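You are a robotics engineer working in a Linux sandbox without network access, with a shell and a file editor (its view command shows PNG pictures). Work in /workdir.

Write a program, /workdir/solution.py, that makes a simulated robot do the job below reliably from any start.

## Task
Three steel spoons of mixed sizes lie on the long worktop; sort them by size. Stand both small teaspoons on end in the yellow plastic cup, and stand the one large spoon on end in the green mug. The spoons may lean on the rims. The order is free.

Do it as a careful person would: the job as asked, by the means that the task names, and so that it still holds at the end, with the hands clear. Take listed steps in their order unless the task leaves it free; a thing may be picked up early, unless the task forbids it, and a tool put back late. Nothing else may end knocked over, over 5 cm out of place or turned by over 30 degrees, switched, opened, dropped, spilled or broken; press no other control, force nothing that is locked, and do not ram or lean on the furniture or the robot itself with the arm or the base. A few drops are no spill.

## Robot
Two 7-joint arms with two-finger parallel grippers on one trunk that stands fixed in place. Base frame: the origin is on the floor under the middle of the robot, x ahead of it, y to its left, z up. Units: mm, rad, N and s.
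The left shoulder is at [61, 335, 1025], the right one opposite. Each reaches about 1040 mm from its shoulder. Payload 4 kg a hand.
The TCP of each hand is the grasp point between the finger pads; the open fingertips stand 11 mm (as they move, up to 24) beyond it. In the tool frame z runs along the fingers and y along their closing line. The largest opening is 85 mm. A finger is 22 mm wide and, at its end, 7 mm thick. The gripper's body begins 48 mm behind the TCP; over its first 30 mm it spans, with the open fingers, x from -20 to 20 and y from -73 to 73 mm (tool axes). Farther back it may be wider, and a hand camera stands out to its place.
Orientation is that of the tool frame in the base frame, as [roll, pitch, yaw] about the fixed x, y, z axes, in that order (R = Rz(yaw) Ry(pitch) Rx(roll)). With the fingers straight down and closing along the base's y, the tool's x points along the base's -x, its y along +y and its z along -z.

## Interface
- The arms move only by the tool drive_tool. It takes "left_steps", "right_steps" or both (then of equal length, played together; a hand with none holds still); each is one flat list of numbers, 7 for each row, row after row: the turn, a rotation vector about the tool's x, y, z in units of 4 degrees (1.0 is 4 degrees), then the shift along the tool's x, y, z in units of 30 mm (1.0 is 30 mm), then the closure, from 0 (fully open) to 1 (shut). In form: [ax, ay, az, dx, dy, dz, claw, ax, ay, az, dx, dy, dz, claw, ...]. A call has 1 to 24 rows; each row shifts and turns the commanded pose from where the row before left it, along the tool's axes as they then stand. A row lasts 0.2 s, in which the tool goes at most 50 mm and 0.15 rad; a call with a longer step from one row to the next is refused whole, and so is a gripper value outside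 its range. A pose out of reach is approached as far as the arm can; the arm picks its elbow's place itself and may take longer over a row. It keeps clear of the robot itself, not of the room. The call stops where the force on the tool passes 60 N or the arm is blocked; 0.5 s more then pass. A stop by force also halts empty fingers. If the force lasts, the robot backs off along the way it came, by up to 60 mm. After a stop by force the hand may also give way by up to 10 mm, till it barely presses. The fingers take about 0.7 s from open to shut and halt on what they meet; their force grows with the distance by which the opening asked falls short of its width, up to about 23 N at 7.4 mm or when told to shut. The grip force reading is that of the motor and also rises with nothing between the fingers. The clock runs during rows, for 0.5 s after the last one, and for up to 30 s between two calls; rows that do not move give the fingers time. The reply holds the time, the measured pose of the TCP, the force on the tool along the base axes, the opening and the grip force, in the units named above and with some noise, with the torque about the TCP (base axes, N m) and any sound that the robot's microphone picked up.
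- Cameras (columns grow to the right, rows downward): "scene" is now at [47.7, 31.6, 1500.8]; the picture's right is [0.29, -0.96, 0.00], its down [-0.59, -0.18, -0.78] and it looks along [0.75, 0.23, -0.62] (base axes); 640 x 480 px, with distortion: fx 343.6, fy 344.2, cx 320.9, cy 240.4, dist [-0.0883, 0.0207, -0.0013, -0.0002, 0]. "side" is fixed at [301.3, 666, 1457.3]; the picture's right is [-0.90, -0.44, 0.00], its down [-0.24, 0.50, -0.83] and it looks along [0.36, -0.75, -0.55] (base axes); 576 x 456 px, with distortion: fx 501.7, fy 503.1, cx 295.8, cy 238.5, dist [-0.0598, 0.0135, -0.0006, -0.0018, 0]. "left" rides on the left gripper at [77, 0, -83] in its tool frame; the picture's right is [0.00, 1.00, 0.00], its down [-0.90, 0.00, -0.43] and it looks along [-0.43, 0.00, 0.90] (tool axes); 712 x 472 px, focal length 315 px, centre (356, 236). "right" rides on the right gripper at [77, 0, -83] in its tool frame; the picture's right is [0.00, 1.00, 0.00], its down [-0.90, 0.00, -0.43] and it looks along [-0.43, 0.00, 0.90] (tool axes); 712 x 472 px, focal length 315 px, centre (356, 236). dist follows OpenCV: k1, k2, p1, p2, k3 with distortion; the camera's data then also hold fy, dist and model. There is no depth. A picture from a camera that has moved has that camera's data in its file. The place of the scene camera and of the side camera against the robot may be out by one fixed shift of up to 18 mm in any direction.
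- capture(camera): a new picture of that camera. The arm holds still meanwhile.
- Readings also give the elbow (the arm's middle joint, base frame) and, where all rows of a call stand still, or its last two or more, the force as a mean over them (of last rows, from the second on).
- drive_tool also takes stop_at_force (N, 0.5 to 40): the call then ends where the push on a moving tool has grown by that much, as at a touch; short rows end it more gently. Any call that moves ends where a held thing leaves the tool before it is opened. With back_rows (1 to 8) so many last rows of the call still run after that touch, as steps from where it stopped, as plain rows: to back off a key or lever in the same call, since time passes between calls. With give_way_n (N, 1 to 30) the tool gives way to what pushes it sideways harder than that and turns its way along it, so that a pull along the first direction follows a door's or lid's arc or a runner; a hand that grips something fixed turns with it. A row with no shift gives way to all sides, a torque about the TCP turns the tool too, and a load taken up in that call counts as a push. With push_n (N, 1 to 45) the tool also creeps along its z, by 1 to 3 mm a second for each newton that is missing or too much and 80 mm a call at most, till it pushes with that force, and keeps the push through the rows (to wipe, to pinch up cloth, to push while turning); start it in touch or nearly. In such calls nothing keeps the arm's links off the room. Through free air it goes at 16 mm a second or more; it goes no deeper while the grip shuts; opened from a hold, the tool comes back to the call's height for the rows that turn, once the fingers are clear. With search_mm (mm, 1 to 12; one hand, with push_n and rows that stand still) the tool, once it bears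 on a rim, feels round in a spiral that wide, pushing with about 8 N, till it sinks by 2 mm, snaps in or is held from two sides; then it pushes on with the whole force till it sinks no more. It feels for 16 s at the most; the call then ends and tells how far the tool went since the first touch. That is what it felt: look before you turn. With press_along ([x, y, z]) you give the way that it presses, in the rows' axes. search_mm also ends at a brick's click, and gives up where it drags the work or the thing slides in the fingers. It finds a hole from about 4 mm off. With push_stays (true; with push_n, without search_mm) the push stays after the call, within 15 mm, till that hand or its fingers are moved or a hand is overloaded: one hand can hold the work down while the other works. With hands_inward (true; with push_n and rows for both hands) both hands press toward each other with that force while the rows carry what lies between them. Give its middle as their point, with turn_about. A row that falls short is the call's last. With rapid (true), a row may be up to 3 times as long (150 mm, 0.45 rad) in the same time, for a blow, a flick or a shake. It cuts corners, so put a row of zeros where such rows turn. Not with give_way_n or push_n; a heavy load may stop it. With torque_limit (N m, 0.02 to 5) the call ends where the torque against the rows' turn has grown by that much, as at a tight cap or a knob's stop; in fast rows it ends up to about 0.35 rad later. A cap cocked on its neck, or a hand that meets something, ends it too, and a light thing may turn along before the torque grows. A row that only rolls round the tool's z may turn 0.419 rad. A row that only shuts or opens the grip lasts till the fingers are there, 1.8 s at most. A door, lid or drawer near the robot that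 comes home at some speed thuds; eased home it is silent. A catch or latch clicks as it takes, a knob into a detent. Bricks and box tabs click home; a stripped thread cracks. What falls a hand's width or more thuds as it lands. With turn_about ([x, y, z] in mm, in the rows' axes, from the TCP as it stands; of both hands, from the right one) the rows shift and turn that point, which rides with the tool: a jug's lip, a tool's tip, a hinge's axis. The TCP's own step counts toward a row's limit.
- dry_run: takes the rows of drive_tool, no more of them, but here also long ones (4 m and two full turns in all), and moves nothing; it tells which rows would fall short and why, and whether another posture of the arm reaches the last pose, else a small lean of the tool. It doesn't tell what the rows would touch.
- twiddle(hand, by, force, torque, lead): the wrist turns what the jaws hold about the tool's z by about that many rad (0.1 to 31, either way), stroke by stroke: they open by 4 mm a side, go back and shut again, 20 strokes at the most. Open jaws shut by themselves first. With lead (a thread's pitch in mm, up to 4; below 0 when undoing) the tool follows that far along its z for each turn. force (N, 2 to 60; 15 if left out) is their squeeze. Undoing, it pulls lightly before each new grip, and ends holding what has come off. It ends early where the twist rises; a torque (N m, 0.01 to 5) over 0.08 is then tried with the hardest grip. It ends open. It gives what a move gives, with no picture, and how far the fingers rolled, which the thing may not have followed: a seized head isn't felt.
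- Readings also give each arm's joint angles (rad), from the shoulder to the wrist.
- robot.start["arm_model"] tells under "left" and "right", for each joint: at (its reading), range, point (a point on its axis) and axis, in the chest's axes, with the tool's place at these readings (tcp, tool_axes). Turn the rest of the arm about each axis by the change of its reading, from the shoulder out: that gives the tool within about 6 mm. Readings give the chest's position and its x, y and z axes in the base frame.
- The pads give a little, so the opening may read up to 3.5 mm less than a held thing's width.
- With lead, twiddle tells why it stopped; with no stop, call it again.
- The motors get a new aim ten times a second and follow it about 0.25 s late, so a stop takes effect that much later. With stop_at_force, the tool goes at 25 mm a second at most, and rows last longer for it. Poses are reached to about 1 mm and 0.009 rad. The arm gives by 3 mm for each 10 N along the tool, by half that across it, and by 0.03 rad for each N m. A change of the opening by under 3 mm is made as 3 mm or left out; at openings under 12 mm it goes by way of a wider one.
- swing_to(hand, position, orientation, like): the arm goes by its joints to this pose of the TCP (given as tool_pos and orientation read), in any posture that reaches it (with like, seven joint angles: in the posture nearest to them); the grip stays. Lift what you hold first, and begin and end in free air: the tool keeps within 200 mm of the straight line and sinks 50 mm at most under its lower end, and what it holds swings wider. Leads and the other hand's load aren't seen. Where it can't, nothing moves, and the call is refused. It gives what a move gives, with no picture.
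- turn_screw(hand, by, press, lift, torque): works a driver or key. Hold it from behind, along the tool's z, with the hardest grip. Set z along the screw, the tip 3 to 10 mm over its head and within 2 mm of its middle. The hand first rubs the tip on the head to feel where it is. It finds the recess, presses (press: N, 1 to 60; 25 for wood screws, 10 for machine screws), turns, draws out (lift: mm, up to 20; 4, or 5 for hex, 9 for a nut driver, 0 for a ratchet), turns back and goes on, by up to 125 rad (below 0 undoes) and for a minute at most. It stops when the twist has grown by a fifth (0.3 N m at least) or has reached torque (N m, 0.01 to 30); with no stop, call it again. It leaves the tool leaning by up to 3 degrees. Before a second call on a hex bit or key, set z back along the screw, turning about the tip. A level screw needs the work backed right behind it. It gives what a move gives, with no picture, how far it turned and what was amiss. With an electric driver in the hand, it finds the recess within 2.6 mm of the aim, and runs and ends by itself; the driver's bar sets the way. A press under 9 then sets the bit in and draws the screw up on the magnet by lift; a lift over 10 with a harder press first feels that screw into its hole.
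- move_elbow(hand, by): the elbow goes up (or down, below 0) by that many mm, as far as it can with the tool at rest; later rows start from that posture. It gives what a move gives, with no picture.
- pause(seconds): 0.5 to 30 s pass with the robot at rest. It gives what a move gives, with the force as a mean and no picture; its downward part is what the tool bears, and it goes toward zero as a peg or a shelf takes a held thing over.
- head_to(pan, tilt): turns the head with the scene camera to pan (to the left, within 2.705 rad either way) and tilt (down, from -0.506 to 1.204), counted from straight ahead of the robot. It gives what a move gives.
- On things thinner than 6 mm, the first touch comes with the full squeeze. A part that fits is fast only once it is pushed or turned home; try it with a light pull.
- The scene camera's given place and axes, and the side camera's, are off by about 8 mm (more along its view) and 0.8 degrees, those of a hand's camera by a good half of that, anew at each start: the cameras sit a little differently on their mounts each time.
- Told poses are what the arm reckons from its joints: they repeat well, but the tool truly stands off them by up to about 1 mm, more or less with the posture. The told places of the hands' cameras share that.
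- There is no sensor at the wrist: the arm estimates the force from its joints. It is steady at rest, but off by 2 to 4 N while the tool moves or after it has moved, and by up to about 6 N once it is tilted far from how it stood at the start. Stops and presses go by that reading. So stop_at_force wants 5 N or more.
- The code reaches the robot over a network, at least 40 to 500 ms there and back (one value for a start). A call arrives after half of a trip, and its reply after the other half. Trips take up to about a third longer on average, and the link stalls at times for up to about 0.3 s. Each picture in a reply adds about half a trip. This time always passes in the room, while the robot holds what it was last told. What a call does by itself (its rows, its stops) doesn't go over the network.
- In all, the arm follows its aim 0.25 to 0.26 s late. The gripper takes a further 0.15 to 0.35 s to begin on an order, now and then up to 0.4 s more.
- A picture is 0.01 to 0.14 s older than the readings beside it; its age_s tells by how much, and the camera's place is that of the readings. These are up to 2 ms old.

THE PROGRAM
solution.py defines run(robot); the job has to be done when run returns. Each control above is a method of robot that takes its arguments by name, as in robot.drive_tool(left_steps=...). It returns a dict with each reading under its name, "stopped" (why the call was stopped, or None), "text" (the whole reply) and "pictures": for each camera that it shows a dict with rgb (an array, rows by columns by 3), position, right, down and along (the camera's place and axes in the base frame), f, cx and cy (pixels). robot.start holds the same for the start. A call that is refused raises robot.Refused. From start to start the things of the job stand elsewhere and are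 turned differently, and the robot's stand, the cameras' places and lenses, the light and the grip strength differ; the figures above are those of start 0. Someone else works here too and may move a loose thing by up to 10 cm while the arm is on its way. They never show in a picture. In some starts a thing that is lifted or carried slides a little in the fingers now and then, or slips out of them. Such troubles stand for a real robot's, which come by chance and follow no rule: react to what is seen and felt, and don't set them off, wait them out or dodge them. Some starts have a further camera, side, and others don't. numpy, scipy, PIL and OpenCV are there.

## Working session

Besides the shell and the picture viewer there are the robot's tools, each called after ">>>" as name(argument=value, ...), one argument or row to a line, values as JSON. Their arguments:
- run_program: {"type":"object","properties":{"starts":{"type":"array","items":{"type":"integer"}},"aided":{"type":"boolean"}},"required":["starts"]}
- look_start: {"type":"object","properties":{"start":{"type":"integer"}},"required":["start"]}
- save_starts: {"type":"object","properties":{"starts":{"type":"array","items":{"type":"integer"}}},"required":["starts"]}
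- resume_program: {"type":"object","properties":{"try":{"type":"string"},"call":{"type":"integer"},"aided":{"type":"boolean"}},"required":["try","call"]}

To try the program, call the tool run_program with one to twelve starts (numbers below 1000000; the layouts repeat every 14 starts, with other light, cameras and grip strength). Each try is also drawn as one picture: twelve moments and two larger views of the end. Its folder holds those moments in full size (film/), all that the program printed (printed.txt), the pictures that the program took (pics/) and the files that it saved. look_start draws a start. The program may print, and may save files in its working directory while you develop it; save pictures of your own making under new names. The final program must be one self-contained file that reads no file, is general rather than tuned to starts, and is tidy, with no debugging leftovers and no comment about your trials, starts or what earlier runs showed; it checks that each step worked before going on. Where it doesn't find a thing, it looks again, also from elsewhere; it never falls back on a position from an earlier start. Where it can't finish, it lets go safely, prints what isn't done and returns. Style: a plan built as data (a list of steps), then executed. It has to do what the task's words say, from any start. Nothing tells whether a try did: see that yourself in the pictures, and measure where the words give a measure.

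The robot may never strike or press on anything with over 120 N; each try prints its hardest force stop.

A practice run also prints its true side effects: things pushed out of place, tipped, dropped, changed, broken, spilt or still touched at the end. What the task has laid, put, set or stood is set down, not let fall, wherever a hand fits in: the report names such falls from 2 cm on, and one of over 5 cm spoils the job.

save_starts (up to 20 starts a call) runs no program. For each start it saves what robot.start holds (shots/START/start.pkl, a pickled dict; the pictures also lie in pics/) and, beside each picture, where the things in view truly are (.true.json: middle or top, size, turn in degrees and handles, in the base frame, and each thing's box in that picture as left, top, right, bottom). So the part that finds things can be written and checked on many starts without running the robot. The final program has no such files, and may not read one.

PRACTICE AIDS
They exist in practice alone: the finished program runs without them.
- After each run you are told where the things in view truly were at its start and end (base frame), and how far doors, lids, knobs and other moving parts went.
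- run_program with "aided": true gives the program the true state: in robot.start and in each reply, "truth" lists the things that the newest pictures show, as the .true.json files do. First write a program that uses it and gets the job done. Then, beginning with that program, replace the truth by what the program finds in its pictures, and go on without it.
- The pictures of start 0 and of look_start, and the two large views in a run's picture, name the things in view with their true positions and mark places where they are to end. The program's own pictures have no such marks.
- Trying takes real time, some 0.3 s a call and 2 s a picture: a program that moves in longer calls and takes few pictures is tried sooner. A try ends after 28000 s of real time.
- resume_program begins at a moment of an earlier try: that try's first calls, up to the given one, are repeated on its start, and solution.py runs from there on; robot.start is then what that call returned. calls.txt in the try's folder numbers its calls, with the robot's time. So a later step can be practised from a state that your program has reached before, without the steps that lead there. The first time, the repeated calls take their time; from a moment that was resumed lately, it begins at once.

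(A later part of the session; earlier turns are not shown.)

```bash
cd /workdir && wc -l src/*.py dev/*.py && cat dev/build.sh && cat src/a_geometry.py src/b_views.py
```

```text
    95 src/a_geometry.py
   211 src/b_views.py
   309 src/c_things.py
   178 src/d_arm.py
   290 src/e_planner.py
   323 src/f_job.py
    13 dev/calls.py
    12 dev/cam.py
    31 dev/common.py
    46 dev/explore1.py
    77 dev/explore2.py
    26 dev/explore3.py
    31 dev/kin.py
    12 dev/mont.py
    15 dev/show.py
     9 dev/sub.py
    19 dev/t1.py
    16 dev/t10.py
    23 dev/t11.py
    17 dev/t12.py
    20 dev/t13.py
    17 dev/t14.py
    16 dev/t15.py
    32 dev/t16.py
    21 dev/t17.py
    27 dev/t18.py
    23 dev/t19.py
    26 dev/t2.py
    11 dev/t20.py
    15 dev/t21.py
    35 dev/t22.py
    14 dev/t23.py
    11 dev/t3.py
    27 dev/t4.py
    19 dev/t5.py
    17 dev/t6.py
    18 dev/t7.py
    43 dev/t8.py
    11 dev/t9.py
    56 dev/wrap.py
  2212 total
#!/bin/bash
cd /workdir
if [ "$1" = final ]; then cat src/*.py | grep -v '# DEBUG$' > solution.py; else cat src/*.py dev/wrap.py | sed "s/^INJECT = 0/INJECT = ${1:-0}/" > solution.py; fi
python3 -c "import ast;ast.parse(open('solution.py').read())"
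"""Stand two teaspoons in the yellow cup and the large spoon in the green mug."""
import contextlib
import itertools
from dataclasses import dataclass, field, replace

import cv2
import numpy as np
from numpy import radians as rad
from scipy import ndimage
from scipy.optimize import least_squares
from scipy.spatial.distance import cdist
from scipy.spatial.transform import Rotation
from scipy.stats import siegelslopes

SIDE = {"left": 1, "right": -1}
OTHER = {"left": "right", "right": "left"}
UP = np.array([0.0, 0.0, 1.0])


class Trouble(Exception):
    """A step did not work."""


class Mishap(Trouble):
    """A step was undone by chance, so the same way may be tried again."""


# ---------------------------------------------------------------- geometry

def unit(vector):
    return np.asarray(vector, float) / np.linalg.norm(vector)


def heading(angle):
    return np.array([np.cos(angle), np.sin(angle), 0.0])


def wrap(angle):
    return (angle + np.pi) % (2 * np.pi) - np.pi


def rigid(shift=(0, 0, 0), turn=(0, 0, 0)):
    """A 4x4 pose from a shift and a rotation vector."""
    pose = np.eye(4)
    pose[:3, :3] = cv2.Rodrigues(np.array(turn, float))[0]
    pose[:3, 3] = shift
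    return pose


def apply(pose, points):
    return np.asarray(points, float) @ pose[:3, :3].T + pose[:3, 3]


def apply_all(poses, points):
    """The points as each of an array of poses places them."""
    poses = np.asarray(poses)
    return points @ poses[..., :3, :3].swapaxes(-1, -2) + poses[..., None, :3, 3]


def turn_between(start, end):
    """The rotation vector from one pose to another, in the axes of the first."""
    return Rotation.from_matrix(start[:3, :3].T @ end[:3, :3]).as_rotvec()


def tool_pose(position, azimuth, tilt):
    """Fingers tilted from straight down toward an azimuth, the camera on top."""
    return (rigid(position, UP * azimuth) @ rigid(turn=(0, -tilt, 0))
            @ rigid(turn=(np.pi, 0, 0)))


def shifted(pose, shift):
    return rigid(shift) @ pose


def distance(start, end):
    return np.linalg.norm(end[:3, 3] - start[:3, 3])


def glide(start, end, step=20.0, turn=0.1, long_way=False):
    """Poses on a straight line; the fingers swing the short way and roll either way round."""
    target = start[:3, :3].T @ end[:3, 2]
    axis = np.cross(UP, target)
    swing = axis / (np.linalg.norm(axis) + 1e-12) * np.arccos(np.clip(target[2], -1, 1))
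    roll = turn_between(start @ rigid(turn=swing), end)[2]
    if long_way:
        roll -= 2 * np.pi * np.sign(roll)
    shift = end[:3, 3] - start[:3, 3]
    count = int(max(np.linalg.norm(shift) / step, np.hypot(np.linalg.norm(swing), roll) / turn)) + 1
    return [shifted(start, shift * part) @ rigid(turn=swing * part) @ rigid(turn=UP * roll * part)
            for part in np.arange(1, count + 1) / count]


def through(poses, step=20.0, turn=0.1):
    """The poses on straight lines from the first of these through the others."""
    return [pose for start, end in zip(poses, poses[1:]) for pose in glide(start, end, step, turn)]


# ---------------------------------------------------------------- pictures

class View:
    """A picture of a hand's camera, with the pose that it was taken from."""

    def __init__(self, hand, picture, mounts):
        self.hand, self.mounts = hand, mounts
        self.rgb = np.asarray(picture["rgb"], np.uint8)
        self.grey = cv2.cvtColor(self.rgb, cv2.COLOR_RGB2GRAY).astype(np.float32)
        self.colour = cv2.GaussianBlur(np.log(self.rgb.astype(np.float32) + 25), (0, 0), 0.6)
        self.lens = np.array([[picture["f"], 0, picture["cx"]],
                              [0, picture["f"], picture["cy"]], [0, 0, 1]])
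        self.told = np.eye(4)
        self.told[:3] = np.column_stack(
            [picture[key] for key in ("right", "down", "along", "position")])
        self.open_sight = ~self.fingers()
        self.cues = None

    @property
    def pose(self):
        return self.told @ self.mounts[self.hand]

    def fingers(self):
        """The wide dark patches that reach in from the picture's lower edge."""
        smooth = cv2.GaussianBlur(self.grey, (0, 0), 1.5)
        dark = smooth < 0.5 * np.percentile(smooth, 70)
        dark[:int(0.55 * len(dark))] = False
        labels = ndimage.label(ndimage.binary_opening(dark, np.ones((9, 9))))[0]
        rooted = np.isin(labels, labels[-2][labels[-2] > 0])
        return ndimage.binary_dilation(rooted, iterations=6)

    def read(self, worktop, vessels=(), earlier=None, spoons_then=()):
        """Work out the cues for spoons: edges and odd colour, each with where it counts.

        With an earlier view, what has changed is odd instead, except where spoons lay then.
        """
        sight = self.open_sight.copy()
        for vessel in vessels:
            sight &= ~vessel.silhouette(self, vessel.foot, spare=4)
        ground = self.on_plane(self.pixels(), worktop.height)
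        surface = sight & (self.rays(self.pixels())[..., 2] < 0)
        if earlier:
            surface &= worktop.depth(ground) > 5
            vacant = np.all([spoon.gap(ground) > 30 for spoon in spoons_then], axis=0)
            odd = 1.3 * np.sqrt(self.change(earlier)) * surface * vacant
        else:
            surface &= worktop.margin(ground) > 0
            odd = oddness(self.colour, surface)
        self.cues = np.float32(np.dstack([edge_directions(self.colour, sight), sight, odd, surface]))
        return self

    def change(self, earlier):
        """From 0 to 1: how much each pixel differs from an earlier view from the same pose."""
        before = earlier.sample(earlier.colour, self.pose[:3, 3] + 400 * self.rays(self.pixels()))
        contrast = ndimage.morphological_gradient(before, (5, 5, 1)).mean(axis=2, keepdims=True)
        return oddness((self.colour - before) / (0.15 + contrast), self.open_sight) ** 4

    def pixels(self):
        return np.dstack(np.indices(self.grey.shape)[::-1])

    def rays(self, pixels):
        inverse = self.pose[:3, :3] @ np.linalg.inv(self.lens)
        return pixels @ inverse[:, :2].T + inverse[:, 2]

    def project(self, points):
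        """Pixels of base-frame points; those behind the camera fall outside."""
        seen = apply(np.linalg.inv(self.pose), points) @ self.lens.T
        return np.where(seen[..., 2:] > 1, seen[..., :2] / np.maximum(seen[..., 2:], 1), -1e4)

    def weight(self, points):
        """How much this view counts at a place: fully from nearby, little from afar."""
        return np.minimum(1, 400 / np.linalg.norm(points - self.told[:3, 3], axis=-1)) ** 4

    def on_plane(self, pixels, height):
        place, rays = self.pose[:3, 3], self.rays(pixels)
        return place + rays * ((height - place[2]) / rays[..., 2:])

    def sample(self, image, points):
        """An image's values where a two-dimensional array of points shows in it."""
        pixels = self.project(points).astype(np.float32)
        return cv2.remap(np.asarray(image, np.float32), pixels, None, cv2.INTER_LINEAR)


def edge_directions(colour, mask):
    """The doubled angle of the edge at each pixel, as a vector of length 1 at most."""
    across, down = (cv2.Scharr(colour, -1, *order) for order in ((1, 0), (0, 1)))
    xx, yy, xy = (cv2.GaussianBlur(part.mean(axis=2), (0, 0), 0.7)
                  for part in (across ** 2, down ** 2, across * down))
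    floor = 1.5 * np.median((xx + yy)[mask]) + 1e-6
    return np.dstack([yy - xx, -2 * xy]) * (mask / (xx + yy + floor))[..., None]


def oddness(colour, surface):
    """From 0 to 1: how unlike the surface around it each pixel's colour is."""
    if surface.mean() < 0.05:
        return np.zeros(surface.shape)
    filled = np.where(surface[..., None], colour, np.median(colour[surface], axis=0))
    small = cv2.resize(filled, None, fx=1 / 8, fy=1 / 8, interpolation=cv2.INTER_AREA)
    offset = colour - cv2.resize(ndimage.median_filter(small, (17, 17, 1)), colour.shape[1::-1])
    usual = sample = offset[surface][::7]
    for _ in range(4):
        weights = np.linalg.inv(np.cov(usual.T) + 1e-7 * np.eye(3))
        distance = (sample @ weights * sample).sum(axis=1)
        usual = sample[distance <= 1.3 * min(9, np.percentile(distance, 80))]
    odd = (offset @ weights * offset).sum(axis=2)
    return surface * odd / (odd + 5 * np.median(distance) + 1e-6)


def plane_grid(low, high, step, height):
    x, y = np.meshgrid(np.arange(low[0], high[0], step), np.arange(low[1], high[1], step),
                       indexing="ij")
    return np.dstack([x, y, np.full(x.shape, height)])


def matched_pixels(views):
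    """For each pair of views, the features that they share on one plane."""
    sift, matcher = cv2.SIFT_create(1500, contrastThreshold=0.015), cv2.BFMatcher()
    found = [sift.detectAndCompute(view.grey.astype(np.uint8), view.open_sight.astype(np.uint8))
             for view in views]
    for i, j in itertools.combinations(range(len(views)), 2):
        (spots_i, marks_i), (spots_j, marks_j) = found[i], found[j]
        if min(len(spots_i), len(spots_j)) < 30:
            continue
        pairs = np.array([(*spots_i[a.queryIdx].pt, *spots_j[a.trainIdx].pt)
                          for a, b in matcher.knnMatch(marks_i, marks_j, k=2)
                          if a.distance < 0.75 * b.distance])
        if len(pairs) < 30:
            continue
        kept = cv2.findHomography(pairs[:, :2], pairs[:, 2:], cv2.RANSAC, 1.5)[1].ravel() > 0
        if kept.sum() >= 25:
            yield views[i], views[j], pairs[kept][::max(1, kept.sum() // 40)]


def calibrate(views, mounts):
    """Correct the cameras' mounts till the views agree; returns the worktop's height."""
    matches = list(matched_pixels(views))
    if len(matches) < 3:
        raise Trouble("the worktop could not be measured")
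    spread = np.tile([2.5, 2.5, 2.5, 0.006, 0.006, 0.006], 2)

    def misfit(values):
        for hand, error in zip(SIDE, (values[1:] * spread).reshape(2, 6)):
            mounts[hand] = rigid(error[:3], error[3:])
        gaps = [(a.on_plane(pairs[:, :2], values[0]) - b.on_plane(pairs[:, 2:], values[0]))[:, :2]
                for a, b, pairs in matches]
        return np.r_[np.concatenate(gaps).ravel() / 2, values[1:]]

    guess = np.r_[views[0].told[2, 3] - 350, np.zeros(12)]
    best = least_squares(misfit, guess, loss="soft_l1", x_scale="jac").x
    misfit(best)
    return best[0]


class Worktop:
    """The worktop's height, its front edge, and where its surface was seen to be bare."""
    LOW, HIGH, STEP = np.array([300.0, -1000.0]), np.array([1300.0, 1000.0]), 2.0
    CLUTTER_HEIGHT = 170.0

    def __init__(self, views, height):
        self.height = height
        grid = plane_grid(self.LOW, self.HIGH, self.STEP, height)
        bare = self.textured(views, grid)
        self.span = np.percentile(grid[bare][:, 1], [0.1, 99.9]) + [10, -10]
        self.edge = self.front_edge(views, grid, bare)
        front = (self.depth(grid) < 60) & (self.span[0] < grid[..., 1]) & (grid[..., 1] < self.span[1])
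        self.room = self.STEP * ndimage.distance_transform_edt(ndimage.binary_fill_holes(bare | front))

    @staticmethod
    def textured(views, grid):
        """The largest patch of the grid whose pattern looks the same from two places."""
        patterns = []
        for view in views:
            flat = view.sample(cv2.GaussianBlur(view.grey, (0, 0), 0.7), grid)
            detail = cv2.GaussianBlur(flat, (0, 0), 0.6) - cv2.GaussianBlur(flat, (0, 0), 2)
            detail /= np.sqrt(cv2.GaussianBlur(detail ** 2, (0, 0), 2.5) + 0.3)
            patterns.append(detail * (view.sample(view.open_sight, grid) > 0.99))
        agreement = np.max([cv2.blur(a * b, (11, 11))
                            for a, b in itertools.combinations(patterns, 2)], axis=0)
        labels = ndimage.label(ndimage.binary_opening(agreement > 0.5, iterations=5))[0]
        return labels == 1 + np.argmax(np.bincount(labels.ravel())[1:])

    @staticmethod
    def front_edge(views, grid, bare):
        """Slope and offset of the line x(y) with the sharpest step near the bare patch's front."""
        steps = sum(np.abs(np.gradient(view.sample(view.grey, grid), axis=0))
                    * (view.sample(view.open_sight, grid) > 0.99) for view in views)
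        near = np.abs(np.arange(len(bare))[:, None] - bare.argmax(axis=0)) < 15
        columns = np.flatnonzero(bare.any(axis=0))
        x, y, _ = grid[(steps * near).argmax(axis=0)[columns], columns].T
        return tuple(siegelslopes(x, y))

    def depth(self, points):
        """How far behind the front edge each point lies."""
        return points[..., 0] - np.polyval(self.edge, points[..., 1])

    def clearing(self, points):
        """How far each point lies from the unknown things behind and beside the bare surface."""
        cells = np.moveaxis((points[..., :2] - self.LOW) / self.STEP, -1, 0).reshape(2, -1)
        return ndimage.map_coordinates(self.room, cells, order=1, mode="nearest").reshape(points.shape[:-1])

    def margin(self, points):
        """How far within the bare surface each point lies; below 0 outside it."""
        return np.minimum(self.depth(points) - 5, self.clearing(points) - 11)

    def gap(self, points):
        """Each point's distance from those unknown things, and from walls at either end."""
        over = np.maximum(points[..., 2] - self.height - self.CLUTTER_HEIGHT, 0)
        return np.min([np.hypot(self.clearing(points), over),
                       points[..., 1] - self.span[0], self.span[1] - points[..., 1]], axis=0)
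```

```bash
cd /workdir && cat src/c_things.py
```

```text
# ---------------------------------------------------------------- spoons

# The shape of a spoon that lies bowl up, in fractions of its length from the handle's end.
HANDLE_END, BOWL_START, BOWL_HALF_WIDTH, BOWL_TAPER = 0.03, 0.68, 0.102, 0.15
PROFILE = ([0.0, 0.08, 0.16, 0.24, 0.32, 0.42, 0.53, 0.62, 0.68, 1.0],
           [0.014, 0.009, 0.011, 0.021, 0.037, 0.058, 0.079, 0.090, 0.085, 0.068])
HALF_WIDTH = ([0.03, 0.11, 0.24, 0.37, 0.50, 0.61, 0.67],
              [0.029, 0.031, 0.030, 0.025, 0.020, 0.016, 0.016])
LENGTH = {"teaspoon": 140.0, "large spoon": 189.0}
# Scores from which a spoon counts as seen: where it is expected, and anywhere.
EXPECTED_SPOON, FAINT_SPOON, SURE_SPOON, PLAIN_SPOON = 0.45, 0.6, 0.66, 0.72


def spoon_outline():
    """Points on the outline of a spoon of length 1, and the outline's direction there."""
    shaft = np.linspace(HANDLE_END + 0.01, BOWL_START - 0.03, 24)
    width = np.interp(shaft, *HALF_WIDTH)
    cap, ring = rad(np.linspace(120, 240, 7)), rad(np.linspace(-155, 155, 44))
    middle, half = (1 + BOWL_START) / 2, (1 - BOWL_START) / 2
    strokes = [np.c_[shaft, width][::-1],
               np.c_[HANDLE_END * (1 + np.cos(cap)), HANDLE_END * np.sin(cap)],
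               np.c_[shaft, -width],
               np.c_[middle + half * np.cos(ring),
                     BOWL_HALF_WIDTH * np.sin(ring) * (1 - BOWL_TAPER * np.cos(ring))]]
    strokes = [np.c_[stroke, np.interp(stroke[:, 0], *PROFILE)] for stroke in strokes]
    directions = np.vstack([np.gradient(stroke, axis=0) for stroke in strokes])
    return np.vstack(strokes), directions / np.linalg.norm(directions, axis=1)[:, None]


OUTLINE, ALONG_OUTLINE = spoon_outline()
IN_BOWL = OUTLINE[:, 0] > BOWL_START
INSIDE = OUTLINE + np.cross(UP, ALONG_OUTLINE) * np.where(IN_BOWL, 0.025, 0.012)[:, None]
OUTSIDE = OUTLINE - np.cross(UP, ALONG_OUTLINE) * np.resize([0.05, 0.12, 0.09], len(OUTLINE))[:, None]
BOWL_BOTTOM = (0.84, 0, 0)
HULL = np.vstack([OUTLINE[::5], [(0, 0, 0), BOWL_BOTTOM, (1, 0, PROFILE[1][-1])]])


@dataclass
class Spoon:
    """Its pose has the origin under the handle's end, x toward the bowl and z up."""
    kind: str
    pose: np.ndarray
    face_down: bool = False
    score: float = 0.0

    @property
    def length(self):
        return LENGTH[self.kind]

    def shape(self, points):
        """Points of the model spoon in its own frame; face down, it rests on its bowl's rim."""
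        x, y, z = np.moveaxis(np.asarray(points, float), -1, 0)
        return self.length * np.stack([x, y, 0.125 - 0.053 * x - z if self.face_down else z], axis=-1)

    def local(self, fraction):
        """Points on its middle line, in its own frame."""
        height = np.interp(fraction, *PROFILE)
        return self.shape(np.stack([fraction, 0 * height, height], axis=-1))

    @property
    def hull(self):
        return apply(self.pose, self.shape(HULL))

    def placed(self, pose):
        return replace(self, pose=pose)

    def at(self, fraction):
        return apply(self.pose, self.local(fraction))

    def turned(self, fraction, turn, shift=(0, 0, 0)):
        """The same spoon moved in its own axes, about a point of its middle line."""
        pivot = self.local(fraction)
        return self.placed(self.pose @ rigid(pivot + shift, turn) @ rigid(-pivot))

    def gap(self, points):
        """Each point's distance from the boxes round its handle and its bowl."""
        local = apply(np.linalg.inv(self.pose), points)
        boxes = self.length * np.array([[(0.35, 0, 0.04), (0.35, 0.03, 0.05)],
                                        [(0.84, 0, 0.05), (0.16, BOWL_HALF_WIDTH, 0.05)]])
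        return np.min([np.linalg.norm(np.maximum(np.abs(local - middle) - half, 0), axis=-1)
                       for middle, half in boxes], axis=0)


def spoon_scores(views, spoon, poses, on_worktop):
    """How well the views show this spoon at each of the poses: by its edges, and its colour."""
    outline, onward, inside, outside = (
        apply_all(poses, spoon.shape(points))
        for points in (OUTLINE, OUTLINE + ALONG_OUTLINE / spoon.length, INSIDE, OUTSIDE))
    total, seen = np.zeros((2, *outline.shape[:2]))
    for view in views:
        dx, dy = np.moveaxis(view.project(onward) - view.project(outline), -1, 0)
        cosine, sine, visible = np.moveaxis(view.sample(view.cues, outline)[..., :3], -1, 0)
        match = ((dx * dx - dy * dy) * cosine + 2 * dx * dy * sine) / (dx * dx + dy * dy + 1e-9)
        if on_worktop:
            inner, outer = view.sample(view.cues, inside), view.sample(view.cues, outside)
            match += inner[..., 3] - (1.5 * outer[..., 3] + 0.35 * (1 - outer[..., 4])) * inner[..., 4]
        weight = view.weight(outline.mean(axis=(0, 1)))
        total, seen = total + weight * match, seen + weight * visible
    handle, bowl = (total[:, part].sum(axis=1) / np.maximum(seen[:, part].sum(axis=1), 0.6 * part.sum())
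                    for part in (~IN_BOWL, IN_BOWL))
    return 0.25 * (handle + bowl) + 0.5 * np.minimum(handle, bowl)


def fit_spoon(views, spoon, freedoms, about=0.5, counts=(5, 5, 5, 3), on_worktop=True):
    """The best pose near a spoon's; freedoms gives how far each of its six axes may go."""
    pivot = rigid(spoon.local(about))
    pose, reach = spoon.pose @ pivot, np.array(freedoms, float)
    for count in counts:
        steps = np.array(list(itertools.product(
            *(np.linspace(-r, r, count) if r else [0] for r in reach))))
        moves = np.tile(np.eye(4), (len(steps), 1, 1))
        moves[:, :3, :3] = Rotation.from_rotvec(steps[:, 3:]).as_matrix()
        moves[:, :3, 3] = steps[:, :3]
        scores = spoon_scores(views, spoon, pose @ moves @ np.linalg.inv(pivot), on_worktop)
        pose, reach = pose @ moves[np.argmax(scores)], reach * 1.6 / (count - 1)
    return replace(spoon, pose=pose @ np.linalg.inv(pivot), score=scores.max())


def spoon_guesses(views, worktop, low, high, step=2.0):
    """Rough poses of whatever has the shape of a lying spoon within a box on the worktop."""
    grid = plane_grid(low, high, step, worktop.height + 9)
    cues = sum(view.sample(cv2.GaussianBlur(view.cues, (0, 0), 0.8), grid) * view.weight(grid)[..., None]
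               for view in views)
    odd = np.float32((cues[..., 3] - 0.25 * cues[..., 4]) / (cues[..., 4] + 1e-3))
    allowed = worktop.margin(grid) > 0
    yaws = rad(np.arange(0, 360, 6))
    for kind, length in LENGTH.items():
        size, maps = int(0.64 * length / step), []
        for yaw in yaws:
            kernel = np.zeros((2 * size + 1, 2 * size + 1), np.float32)
            for points, sign in ((INSIDE, 1), (OUTSIDE, -1)):
                cells = apply(rigid(turn=UP * yaw), points - [0.5, 0, 0])[:, :2] * length / step
                np.add.at(kernel, tuple(np.rint(cells + size).astype(int).T), sign / len(cells))
            maps.append(cv2.filter2D(odd, -1, kernel, borderType=cv2.BORDER_CONSTANT) * allowed)
        maps = np.array(maps)
        peaks = maps == ndimage.maximum_filter(maps, (7, 13, 13), mode=("wrap", "constant", "constant"))
        for k, i, j in sorted(np.argwhere(peaks & (maps > 0.08)), key=lambda at: -maps[tuple(at)])[:25]:
            middle = [*grid[i, j, :2], worktop.height]
            yield Spoon(kind, rigid(middle, UP * yaws[k]) @ rigid((-length / 2, 0, 0)))


def find_spoons(views, worktop, low, high):
    """Whatever looks like a spoon that lies within a box on the worktop."""
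    rough = [fit_spoon(views, replace(guess, face_down=face_down), (6, 4, 0, 0, 0, 0.07), counts=(5, 3))
             for guess in spoon_guesses(views, worktop, low, high) for face_down in (False, True)]
    fitted = [fit_spoon(views, spoon, (4, 2, 0, 0, 0, 0.03)) for spoon in rough if spoon.score > 0.35]
    return [spoon for spoon in fitted if spoon.score > FAINT_SPOON]


def distinct(spoons):
    """The best of each set of spoons that share a bowl or a handle, the plainest first."""
    kept, line, bowl = [], np.linspace(0, 1, 20), BOWL_BOTTOM[0]
    for spoon in sorted(spoons, key=lambda spoon: 0.03 * spoon.face_down - spoon.score):
        if not any(np.mean(cdist(spoon.at(line), other.at(line)).min(axis=1) < 10) > 0.3
                   or np.linalg.norm(spoon.at(bowl) - other.at(bowl)) < 24 for other in kept):
            kept.append(spoon)
    return kept


def rolled_on_edge(view, spoon, fraction):
    """A spoon pinched at that fraction, after a quarter roll to the side that the view shows."""
    shaft = unit(spoon.local(fraction + 0.05) - spoon.local(fraction - 0.05))
    return max((spoon.turned(fraction, shaft * roll) for roll in rad([90, -90])),
               key=lambda rolled: fit_spoon([view], rolled, (6, 0, 0, 0, 0.06, 0.15), fraction,
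                                            on_worktop=False).score)


def hanging_spoon(view, change, spoon, fraction, pinch_axis):
    """A held spoon as it may have slid and swung in the fingers, by what is new in a side view."""
    line = np.r_[np.linspace(0.5, 0.98, 20), np.linspace(1.04, 1.12, 4)]
    sag = np.interp(line, (BOWL_START, BOWL_BOTTOM[0], 1), (0, 0.03, 0))
    points = spoon.shape(np.c_[line, 0 * line, np.interp(line, *PROFILE) - sag])
    moves = np.array(list(itertools.product(range(-12, 25, 3), rad(range(-30, 31, 2)))))
    options = [spoon.turned(fraction, pinch_axis @ spoon.pose[:3, :3] * swing, (slide, 0, 0))
               for slide, swing in moves]
    lines = apply_all([option.pose for option in options], points)
    flank = 0.14 * spoon.length * unit(np.cross(UP, spoon.at(1.0) - view.pose[:3, 3]))
    seen, left, right = (view.sample(cv2.GaussianBlur(change, (0, 0), 1.5), lines + side * flank)
                         for side in (0, 1, -1))
    scores = ((seen - np.minimum(left, right))[:, :20].mean(axis=1) - 0.2 * seen[:, 20:].mean(axis=1)
              - np.abs(moves) @ [0.002, 0.2])
    unmoved = scores[np.all(np.abs(moves) < [4, 0.04], axis=1)].max()
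    print("HANG", round(scores.max(), 2), round(unmoved, 2), moves[np.argmax(scores)] * [1, 57.3])  # DEBUG
    return options[np.argmax(scores)] if scores.max() > max(0.35, unmoved + 0.12) else spoon


# ---------------------------------------------------------------- cup and mug

NEW_HANDLE = 0.28


@dataclass
class Vessel:
    """An upright cup; foot is the point under its middle, stick_out a spoon's height over its rim."""
    name: str
    top_radius: float
    foot_radius: float
    height: float
    floor: float
    handle_reach: float
    stick_out: float
    foot: np.ndarray = None
    handle: float = 0.0
    holds: list = field(default_factory=list)

    def coloured(self, view):
        colour = np.log(cv2.GaussianBlur(view.rgb, (0, 0), 0.8) + 12.0)
        red, green, blue = np.moveaxis(colour - np.median(colour[::8, ::8], axis=(0, 1)), -1, 0)
        if self.name == "green mug":
            return (green - red > 0.3) & (green - blue > 0.1)
        return (green - blue > 0.4) & (np.abs(red - green) < 0.5 * (green - blue))

    def silhouette(self, view, foot, spare=0, mouth=True):
        """Where it would show in a view, with or without its mouth."""
        circle = np.array([heading(angle) for angle in rad(np.arange(0, 360, 12))])
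        rim = view.project(foot + UP * (self.height + spare) + circle * (self.top_radius + spare))
        base = view.project(foot + UP * 2 + circle * (self.foot_radius + spare))
        mask = np.zeros(view.grey.shape, np.uint8)
        if np.abs(np.r_[rim, base]).max() < 5000:
            cv2.fillConvexPoly(mask, cv2.convexHull(np.int32(16 * np.r_[rim, base])), 1, shift=4)
            if not mouth:
                cv2.fillConvexPoly(mask, np.int32(16 * rim), 0, shift=4)
        return (mask > 0) & view.open_sight

    def locate(self, views, height, least_share=0.7):
        """Find its foot; False if the views show less than that share of it, standing."""
        masks = [self.coloured(view) for view in views]

        def counts(foot):
            walls = [self.silhouette(view, foot, mouth=self.name == "yellow cup") for view in views]
            return np.sum([(np.count_nonzero(wall & mask), np.count_nonzero(wall))
                           for wall, mask in zip(walls, masks)], axis=0)

        def score(foot):
            return counts(foot) @ [2, -1]

        guesses = [] if self.foot is None else [self.foot]
        for view, mask in zip(views, masks):
            _, _, stats, centres = cv2.connectedComponentsWithStats(np.uint8(mask))
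            for blob in 1 + np.argsort(-stats[1:, cv2.CC_STAT_AREA])[:2]:
                middle = view.on_plane(centres[[blob]], height + self.height / 2)[0]
                guesses.append(middle - UP * self.height / 2)
        guesses = [guess for guess in guesses if counts(guess)[0] > 200]
        if not guesses:
            return False
        foot = max(guesses, key=score)
        for step in (16, 8, 8, 4, 4, 2, 2, 1, 1):
            foot = max([foot] + [foot + step * heading(angle) for angle in rad(np.arange(0, 360, 45))],
                       key=score)
        matched, expected = counts(foot)
        print("LOCATE", self.name, len(views), None if self.foot is None else (foot - self.foot), round(matched / expected, 2), self.foot is not None and round(counts(self.foot)[0] / matched, 2))  # DEBUG
        if matched < least_share * expected:
            return False
        if self.foot is None or counts(self.foot)[0] < (0.88 if len(views) < 3 else 1.0) * matched:
            self.foot = foot
        return True

    def find_handle(self, views):
        angles = rad(np.arange(0, 360, 10))
        spots = self.foot + np.array([[heading(angle) * (self.handle_reach - inset) + UP * z
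                                       for inset, z in ((5, 55), (7, 45), (8, 68), (16, 76), (18, 30))]
                                      for angle in angles])
        votes = sum(view.sample(self.coloured(view) & ~self.silhouette(view, self.foot), spots)
                    for view in views)
        self.handle = angles[np.argmax(votes.sum(axis=1))]

    def new_handle(self, view, earlier):
        """How plainly a handle that was not in the earlier view leans on its rim, and which way."""
        azimuths, along = rad(np.arange(0, 360, 4)), np.linspace(-0.3, 0.8, 16)[:, None] * self.stick_out
        fans = [[self.foot + heading(azimuth) * (self.top_radius - 3 + along * slope)
                 + UP * (self.height + along) for azimuth in azimuths] for slope in np.linspace(0.2, 0.8, 5)]
        change = cv2.GaussianBlur(np.sqrt(view.change(earlier)), (0, 0), 0.8)
        scores = np.array([view.sample(change, np.array(fan)).mean(axis=1) for fan in fans])
        return scores.max() - np.median(scores), azimuths[scores.max(axis=0).argmax()]

    def handle_in_the_way(self, azimuth):
        """Whether a spoon in it leans toward a hand that comes at this azimuth."""
        return any(abs(wrap(azimuth - leaning)) > rad(110) for leaning in self.holds)

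    def entry(self, held, azimuth, lean):
        """The tool's poses with a held spoon over the rim, and standing; both lean to the azimuth."""
        along, crowded = held.pose[:3, 0], len(self.holds)
        across = unit(np.cross(along, UP))
        tip = rigid(held.at(1.0))
        tip[:3, :3] = np.c_[along, across, np.cross(along, across)]
        spot = self.foot + UP * (self.floor + 4 + 6 * crowded) - heading(azimuth) * (9 + 3 * crowded)
        upright = rigid(spot, UP * (azimuth + np.pi)) @ rigid(turn=(0, np.pi / 2 - lean, 0))
        standing = upright @ np.linalg.inv(tip)
        return shifted(standing, UP * (self.height + 10 + 20 * crowded) + heading(azimuth) * 4), standing

    def gap(self, points, bare=False):
        """Each point's distance from it, its handle and, unless bare, the spoons in it."""
        offset = points - self.foot
        radial, over = np.hypot(offset[..., 0], offset[..., 1]), offset[..., 2] - self.height
        gaps = [np.hypot(np.maximum(radial - self.top_radius, 0), np.maximum(over, 0))]
        if self.handle_reach:
            ear = heading(self.handle) * (self.handle_reach - 18) + UP * np.clip(offset[..., 2:], 35, 65)
            gaps.append(np.linalg.norm(offset - ear, axis=-1) - 20)
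        if self.holds and not bare:
            gaps.append(np.hypot(np.maximum(radial - self.top_radius - 0.55 * self.stick_out, 0),
                                 over - np.clip(over, 0, self.stick_out)))
        return np.min(gaps, axis=0)


def vessels():
    return {"teaspoon": Vessel("yellow cup", 35.8, 26.7, 100, floor=5, handle_reach=0, stick_out=40),
            "large spoon": Vessel("green mug", 38.2, 35.2, 95, floor=8, handle_reach=77, stick_out=85)}
```

```bash
cd /workdir && cat src/d_arm.py
```

```text
# ---------------------------------------------------------------- arms

FULL_OPENING = 85.0
FINGER_CORNERS = np.array(list(itertools.product((-11, 11), (-12, 12), [24])))
REAR_CORNER = (-11, 0, 24)
WRIST = np.array([0.0, 0.0, -310.0])
# Balls that cover a hand: x, y, z in the tool frame, and the radius. The fingers come first.
HAND_BALLS = np.array([
    (5, 15, 17, 7), (5, -15, 17, 7), (-5, 15, 17, 7), (-5, -15, 17, 7),
    (0, 15, 0, 12), (0, -15, 0, 12), (0, 20, -26, 20), (0, -20, -26, 20),
    (0, 40, -62, 25), (0, -40, -62, 25), (0, 0, -100, 45), (77, 0, -83, 26), (50, 0, -112, 25),
    (55, 25, -158, 35), (55, -25, -158, 35), (-45, 0, -125, 28),
    (0, 0, -170, 48), (0, 0, -235, 48), (0, 0, -310, 55)], float)
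FINGER_BALLS = 8
# Stations of the left hand (x, y, z, azimuth, tilt); the right hand's are their mirror images.
PARKING = (580, 330, 1080, -35, 72)
SURVEY = [(660, 400, 1060, 25, 26), (690, 290, 1050, -10, 20), (660, 160, 1060, -50, 28),
          (740, 50, 1060, 5, 38)]
SECOND_SURVEY = [(680, 520, 1040, 10, 20), (860, 400, 1060, 0, 45), (900, 200, 1060, -25, 50),
                 (900, 0, 1060, -15, 55), (700, 100, 1020, -30, 15), (700, 330, 1020, -60, 15)]


def station(hand, x, y, z, azimuth, tilt):
    return tool_pose((x, y * SIDE[hand], z), rad(azimuth) * SIDE[hand], rad(tilt))


class Arm:
    """One arm: its kinematics, its moves and its camera."""

    def __init__(self, robot, hand, readings, mounts):
        self.robot, self.hand, self.readings, self.mounts = robot, hand, readings, mounts
        model = robot.start["arm_model"][hand]
        chest = rigid(robot.start["chest position"])
        chest[:3, :3] = np.transpose(robot.start["chest axes"])
        self.rest = np.array(model["at"])
        self.limits = np.transpose(model["range"]) + [[0.05], [-0.05]]
        self.points = apply(chest, model["point"])
        self.axes = np.array([unit(chest[:3, :3] @ axis) for axis in model["axis"]])
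        self.tool = chest @ rigid(model["tcp"])
        self.tool[:3, :3] = chest[:3, :3] @ np.transpose(model["tool_axes"])
        self.shoulder = self.points[1]
        self.opening = FULL_OPENING

    @property
    def pose(self):
        turn = Rotation.from_euler("xyz", self.readings[self.hand + "_orientation"])
        return rigid(self.readings[self.hand + "_tool_pos"], turn.as_rotvec())

    @property
    def joints(self):
        return np.array(self.readings[self.hand + "_joint angles"])

    @property
    def width(self):
        return self.readings[self.hand + "_gripper_width"]

    @property
    def squeeze(self):
        return self.readings[self.hand + "_gripper_force"]

    @property
    def holding(self):
        return self.opening == 0 and self.width > 1 and self.squeeze > 2

    def chain(self, joints):
        """The tool's pose at these joint angles, with each joint's place and axis."""
        moved, points, axes = np.eye(4), [], []
        for point, axis, angle in zip(self.points, self.axes, joints - self.rest):
            points.append(apply(moved, point))
            axes.append(moved[:3, :3] @ axis)
            link = rigid(point, axis * angle)
            link[:3, 3] -= link[:3, :3] @ point
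            moved = moved @ link
        return moved @ self.tool, np.array(points), np.array(axes)

    def stretch(self, poses):
        """How far the wrist is from the shoulder at a pose, or at each of an array of poses."""
        return np.linalg.norm(apply_all(poses, WRIST[None])[..., 0, :] - self.shoulder, axis=-1)

    def reaches(self, poses, spare=0.0):
        stretch = self.stretch(poses)
        return (330 < stretch) & (stretch < 725 - spare)

    def posture(self, pose):
        """Joint angles with the elbow up that reach a pose, or None."""
        x, y, _ = apply(pose, WRIST) - self.shoulder
        bearing = np.arctan2(y, x)
        roll = wrap(np.arctan2(pose[1, 0], pose[0, 0]) - bearing)
        side = SIDE[self.hand]
        joints = np.array([-side * bearing, 0.7, 0, 1.1, 0, 1.0, -side * roll])
        for _ in range(60):
            now, points, axes = self.chain(joints)
            error = np.r_[(pose[:3, 3] - now[:3, 3]) / 300, now[:3, :3] @ turn_between(now, pose)]
            if np.linalg.norm(error) < 1e-3:
                return joints
            jacobian = np.c_[np.cross(axes, now[:3, 3] - points) / 300, axes].T
            change = jacobian.T @ np.linalg.solve(jacobian @ jacobian.T + 1e-3 * np.eye(6), error)
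            joints = np.clip(joints + change * min(1, 0.3 / np.abs(change).max()), *self.limits)
        return None

    def command(self, control, **arguments):
        """Run a control and keep its readings; returns why it stopped, or None."""
        try:
            reply = control(**arguments)
        except self.robot.Refused as refusal:
            raise Trouble(f"a move of the {self.hand} arm was refused: {refusal}") from None
        self.readings.update(reply)
        return reply["stopped"]

    def travel(self, pose):
        """Go through free air to a pose, with the elbow up."""
        joints = self.posture(pose)
        if joints is None:
            raise Trouble(f"a pose is out of the {self.hand} arm's reach")
        angles = Rotation.from_matrix(pose[:3, :3]).as_euler("xyz")
        stopped = self.command(self.robot.swing_to, hand=self.hand, position=pose[:3, 3].tolist(),
                               orientation=angles.tolist(), like=joints.tolist())
        self.check_arrival(pose, stopped)

    @property
    def parked(self):
        return distance(self.pose, station(self.hand, *PARKING)) < 8

    def park(self):
        if not self.parked:
            self.travel(station(self.hand, *PARKING))

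    def rows(self, poses):
        closure = 1 - self.opening / FULL_OPENING
        rows = [[*turn_between(start, end) / rad(4), *(np.linalg.inv(start) @ end)[:3, 3] / 30, closure]
                for start, end in zip([self.pose, *poses], poses)]
        return {self.hand + "_steps": np.ravel(rows).tolist()}

    def can_follow(self, poses):
        """Whether the robot's own trial finds each of these poses in reach from where it is."""
        some = poses[::-(len(poses) // 24 + 1)][::-1]
        try:
            return "fall short" not in self.robot.dry_run(**self.rows(some))["text"]
        except self.robot.Refused:
            return False

    def follow(self, poses):
        for first in range(0, len(poses), 24):
            part = poses[first:first + 24]
            self.check_arrival(part[-1], self.command(self.robot.drive_tool, **self.rows(part)))

    def move(self, *poses, step=20.0):
        self.follow(through([self.pose, *poses], step))

    def feel(self, pose, step, force):
        """Move slowly toward a pose, at most till something is touched; returns the way left."""
        way = glide(self.pose, pose, max(step, distance(self.pose, pose) / 23))
        self.command(self.robot.drive_tool, stop_at_force=force, **self.rows(way))
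        return distance(self.pose, pose)

    def press_down(self, poses, force):
        """Go along up to 24 poses, creeping down as far as it takes to press with that force."""
        stopped = self.command(self.robot.drive_tool, push_n=force,
                               press_along=(-UP @ self.pose[:3, :3]).tolist(), **self.rows(poses))
        self.check_arrival(self.pose, stopped)

    def check_arrival(self, pose, stopped):
        if stopped and "left the tool" in stopped:
            raise Mishap("the spoon slipped out")
        if stopped:
            raise Trouble(f"the {self.hand} arm was stopped: {stopped}")
        if distance(pose, self.pose) > 8 or np.linalg.norm(turn_between(pose, self.pose)) > 0.06:
            raise Trouble(f"the {self.hand} arm fell short")

    def grip(self, opening):
        self.opening = opening
        self.command(self.robot.drive_tool, **self.rows([self.pose] * 2))

    def look(self):
        picture = self.robot.capture(camera=self.hand)["pictures"][self.hand]
        return View(self.hand, picture, self.mounts)
```

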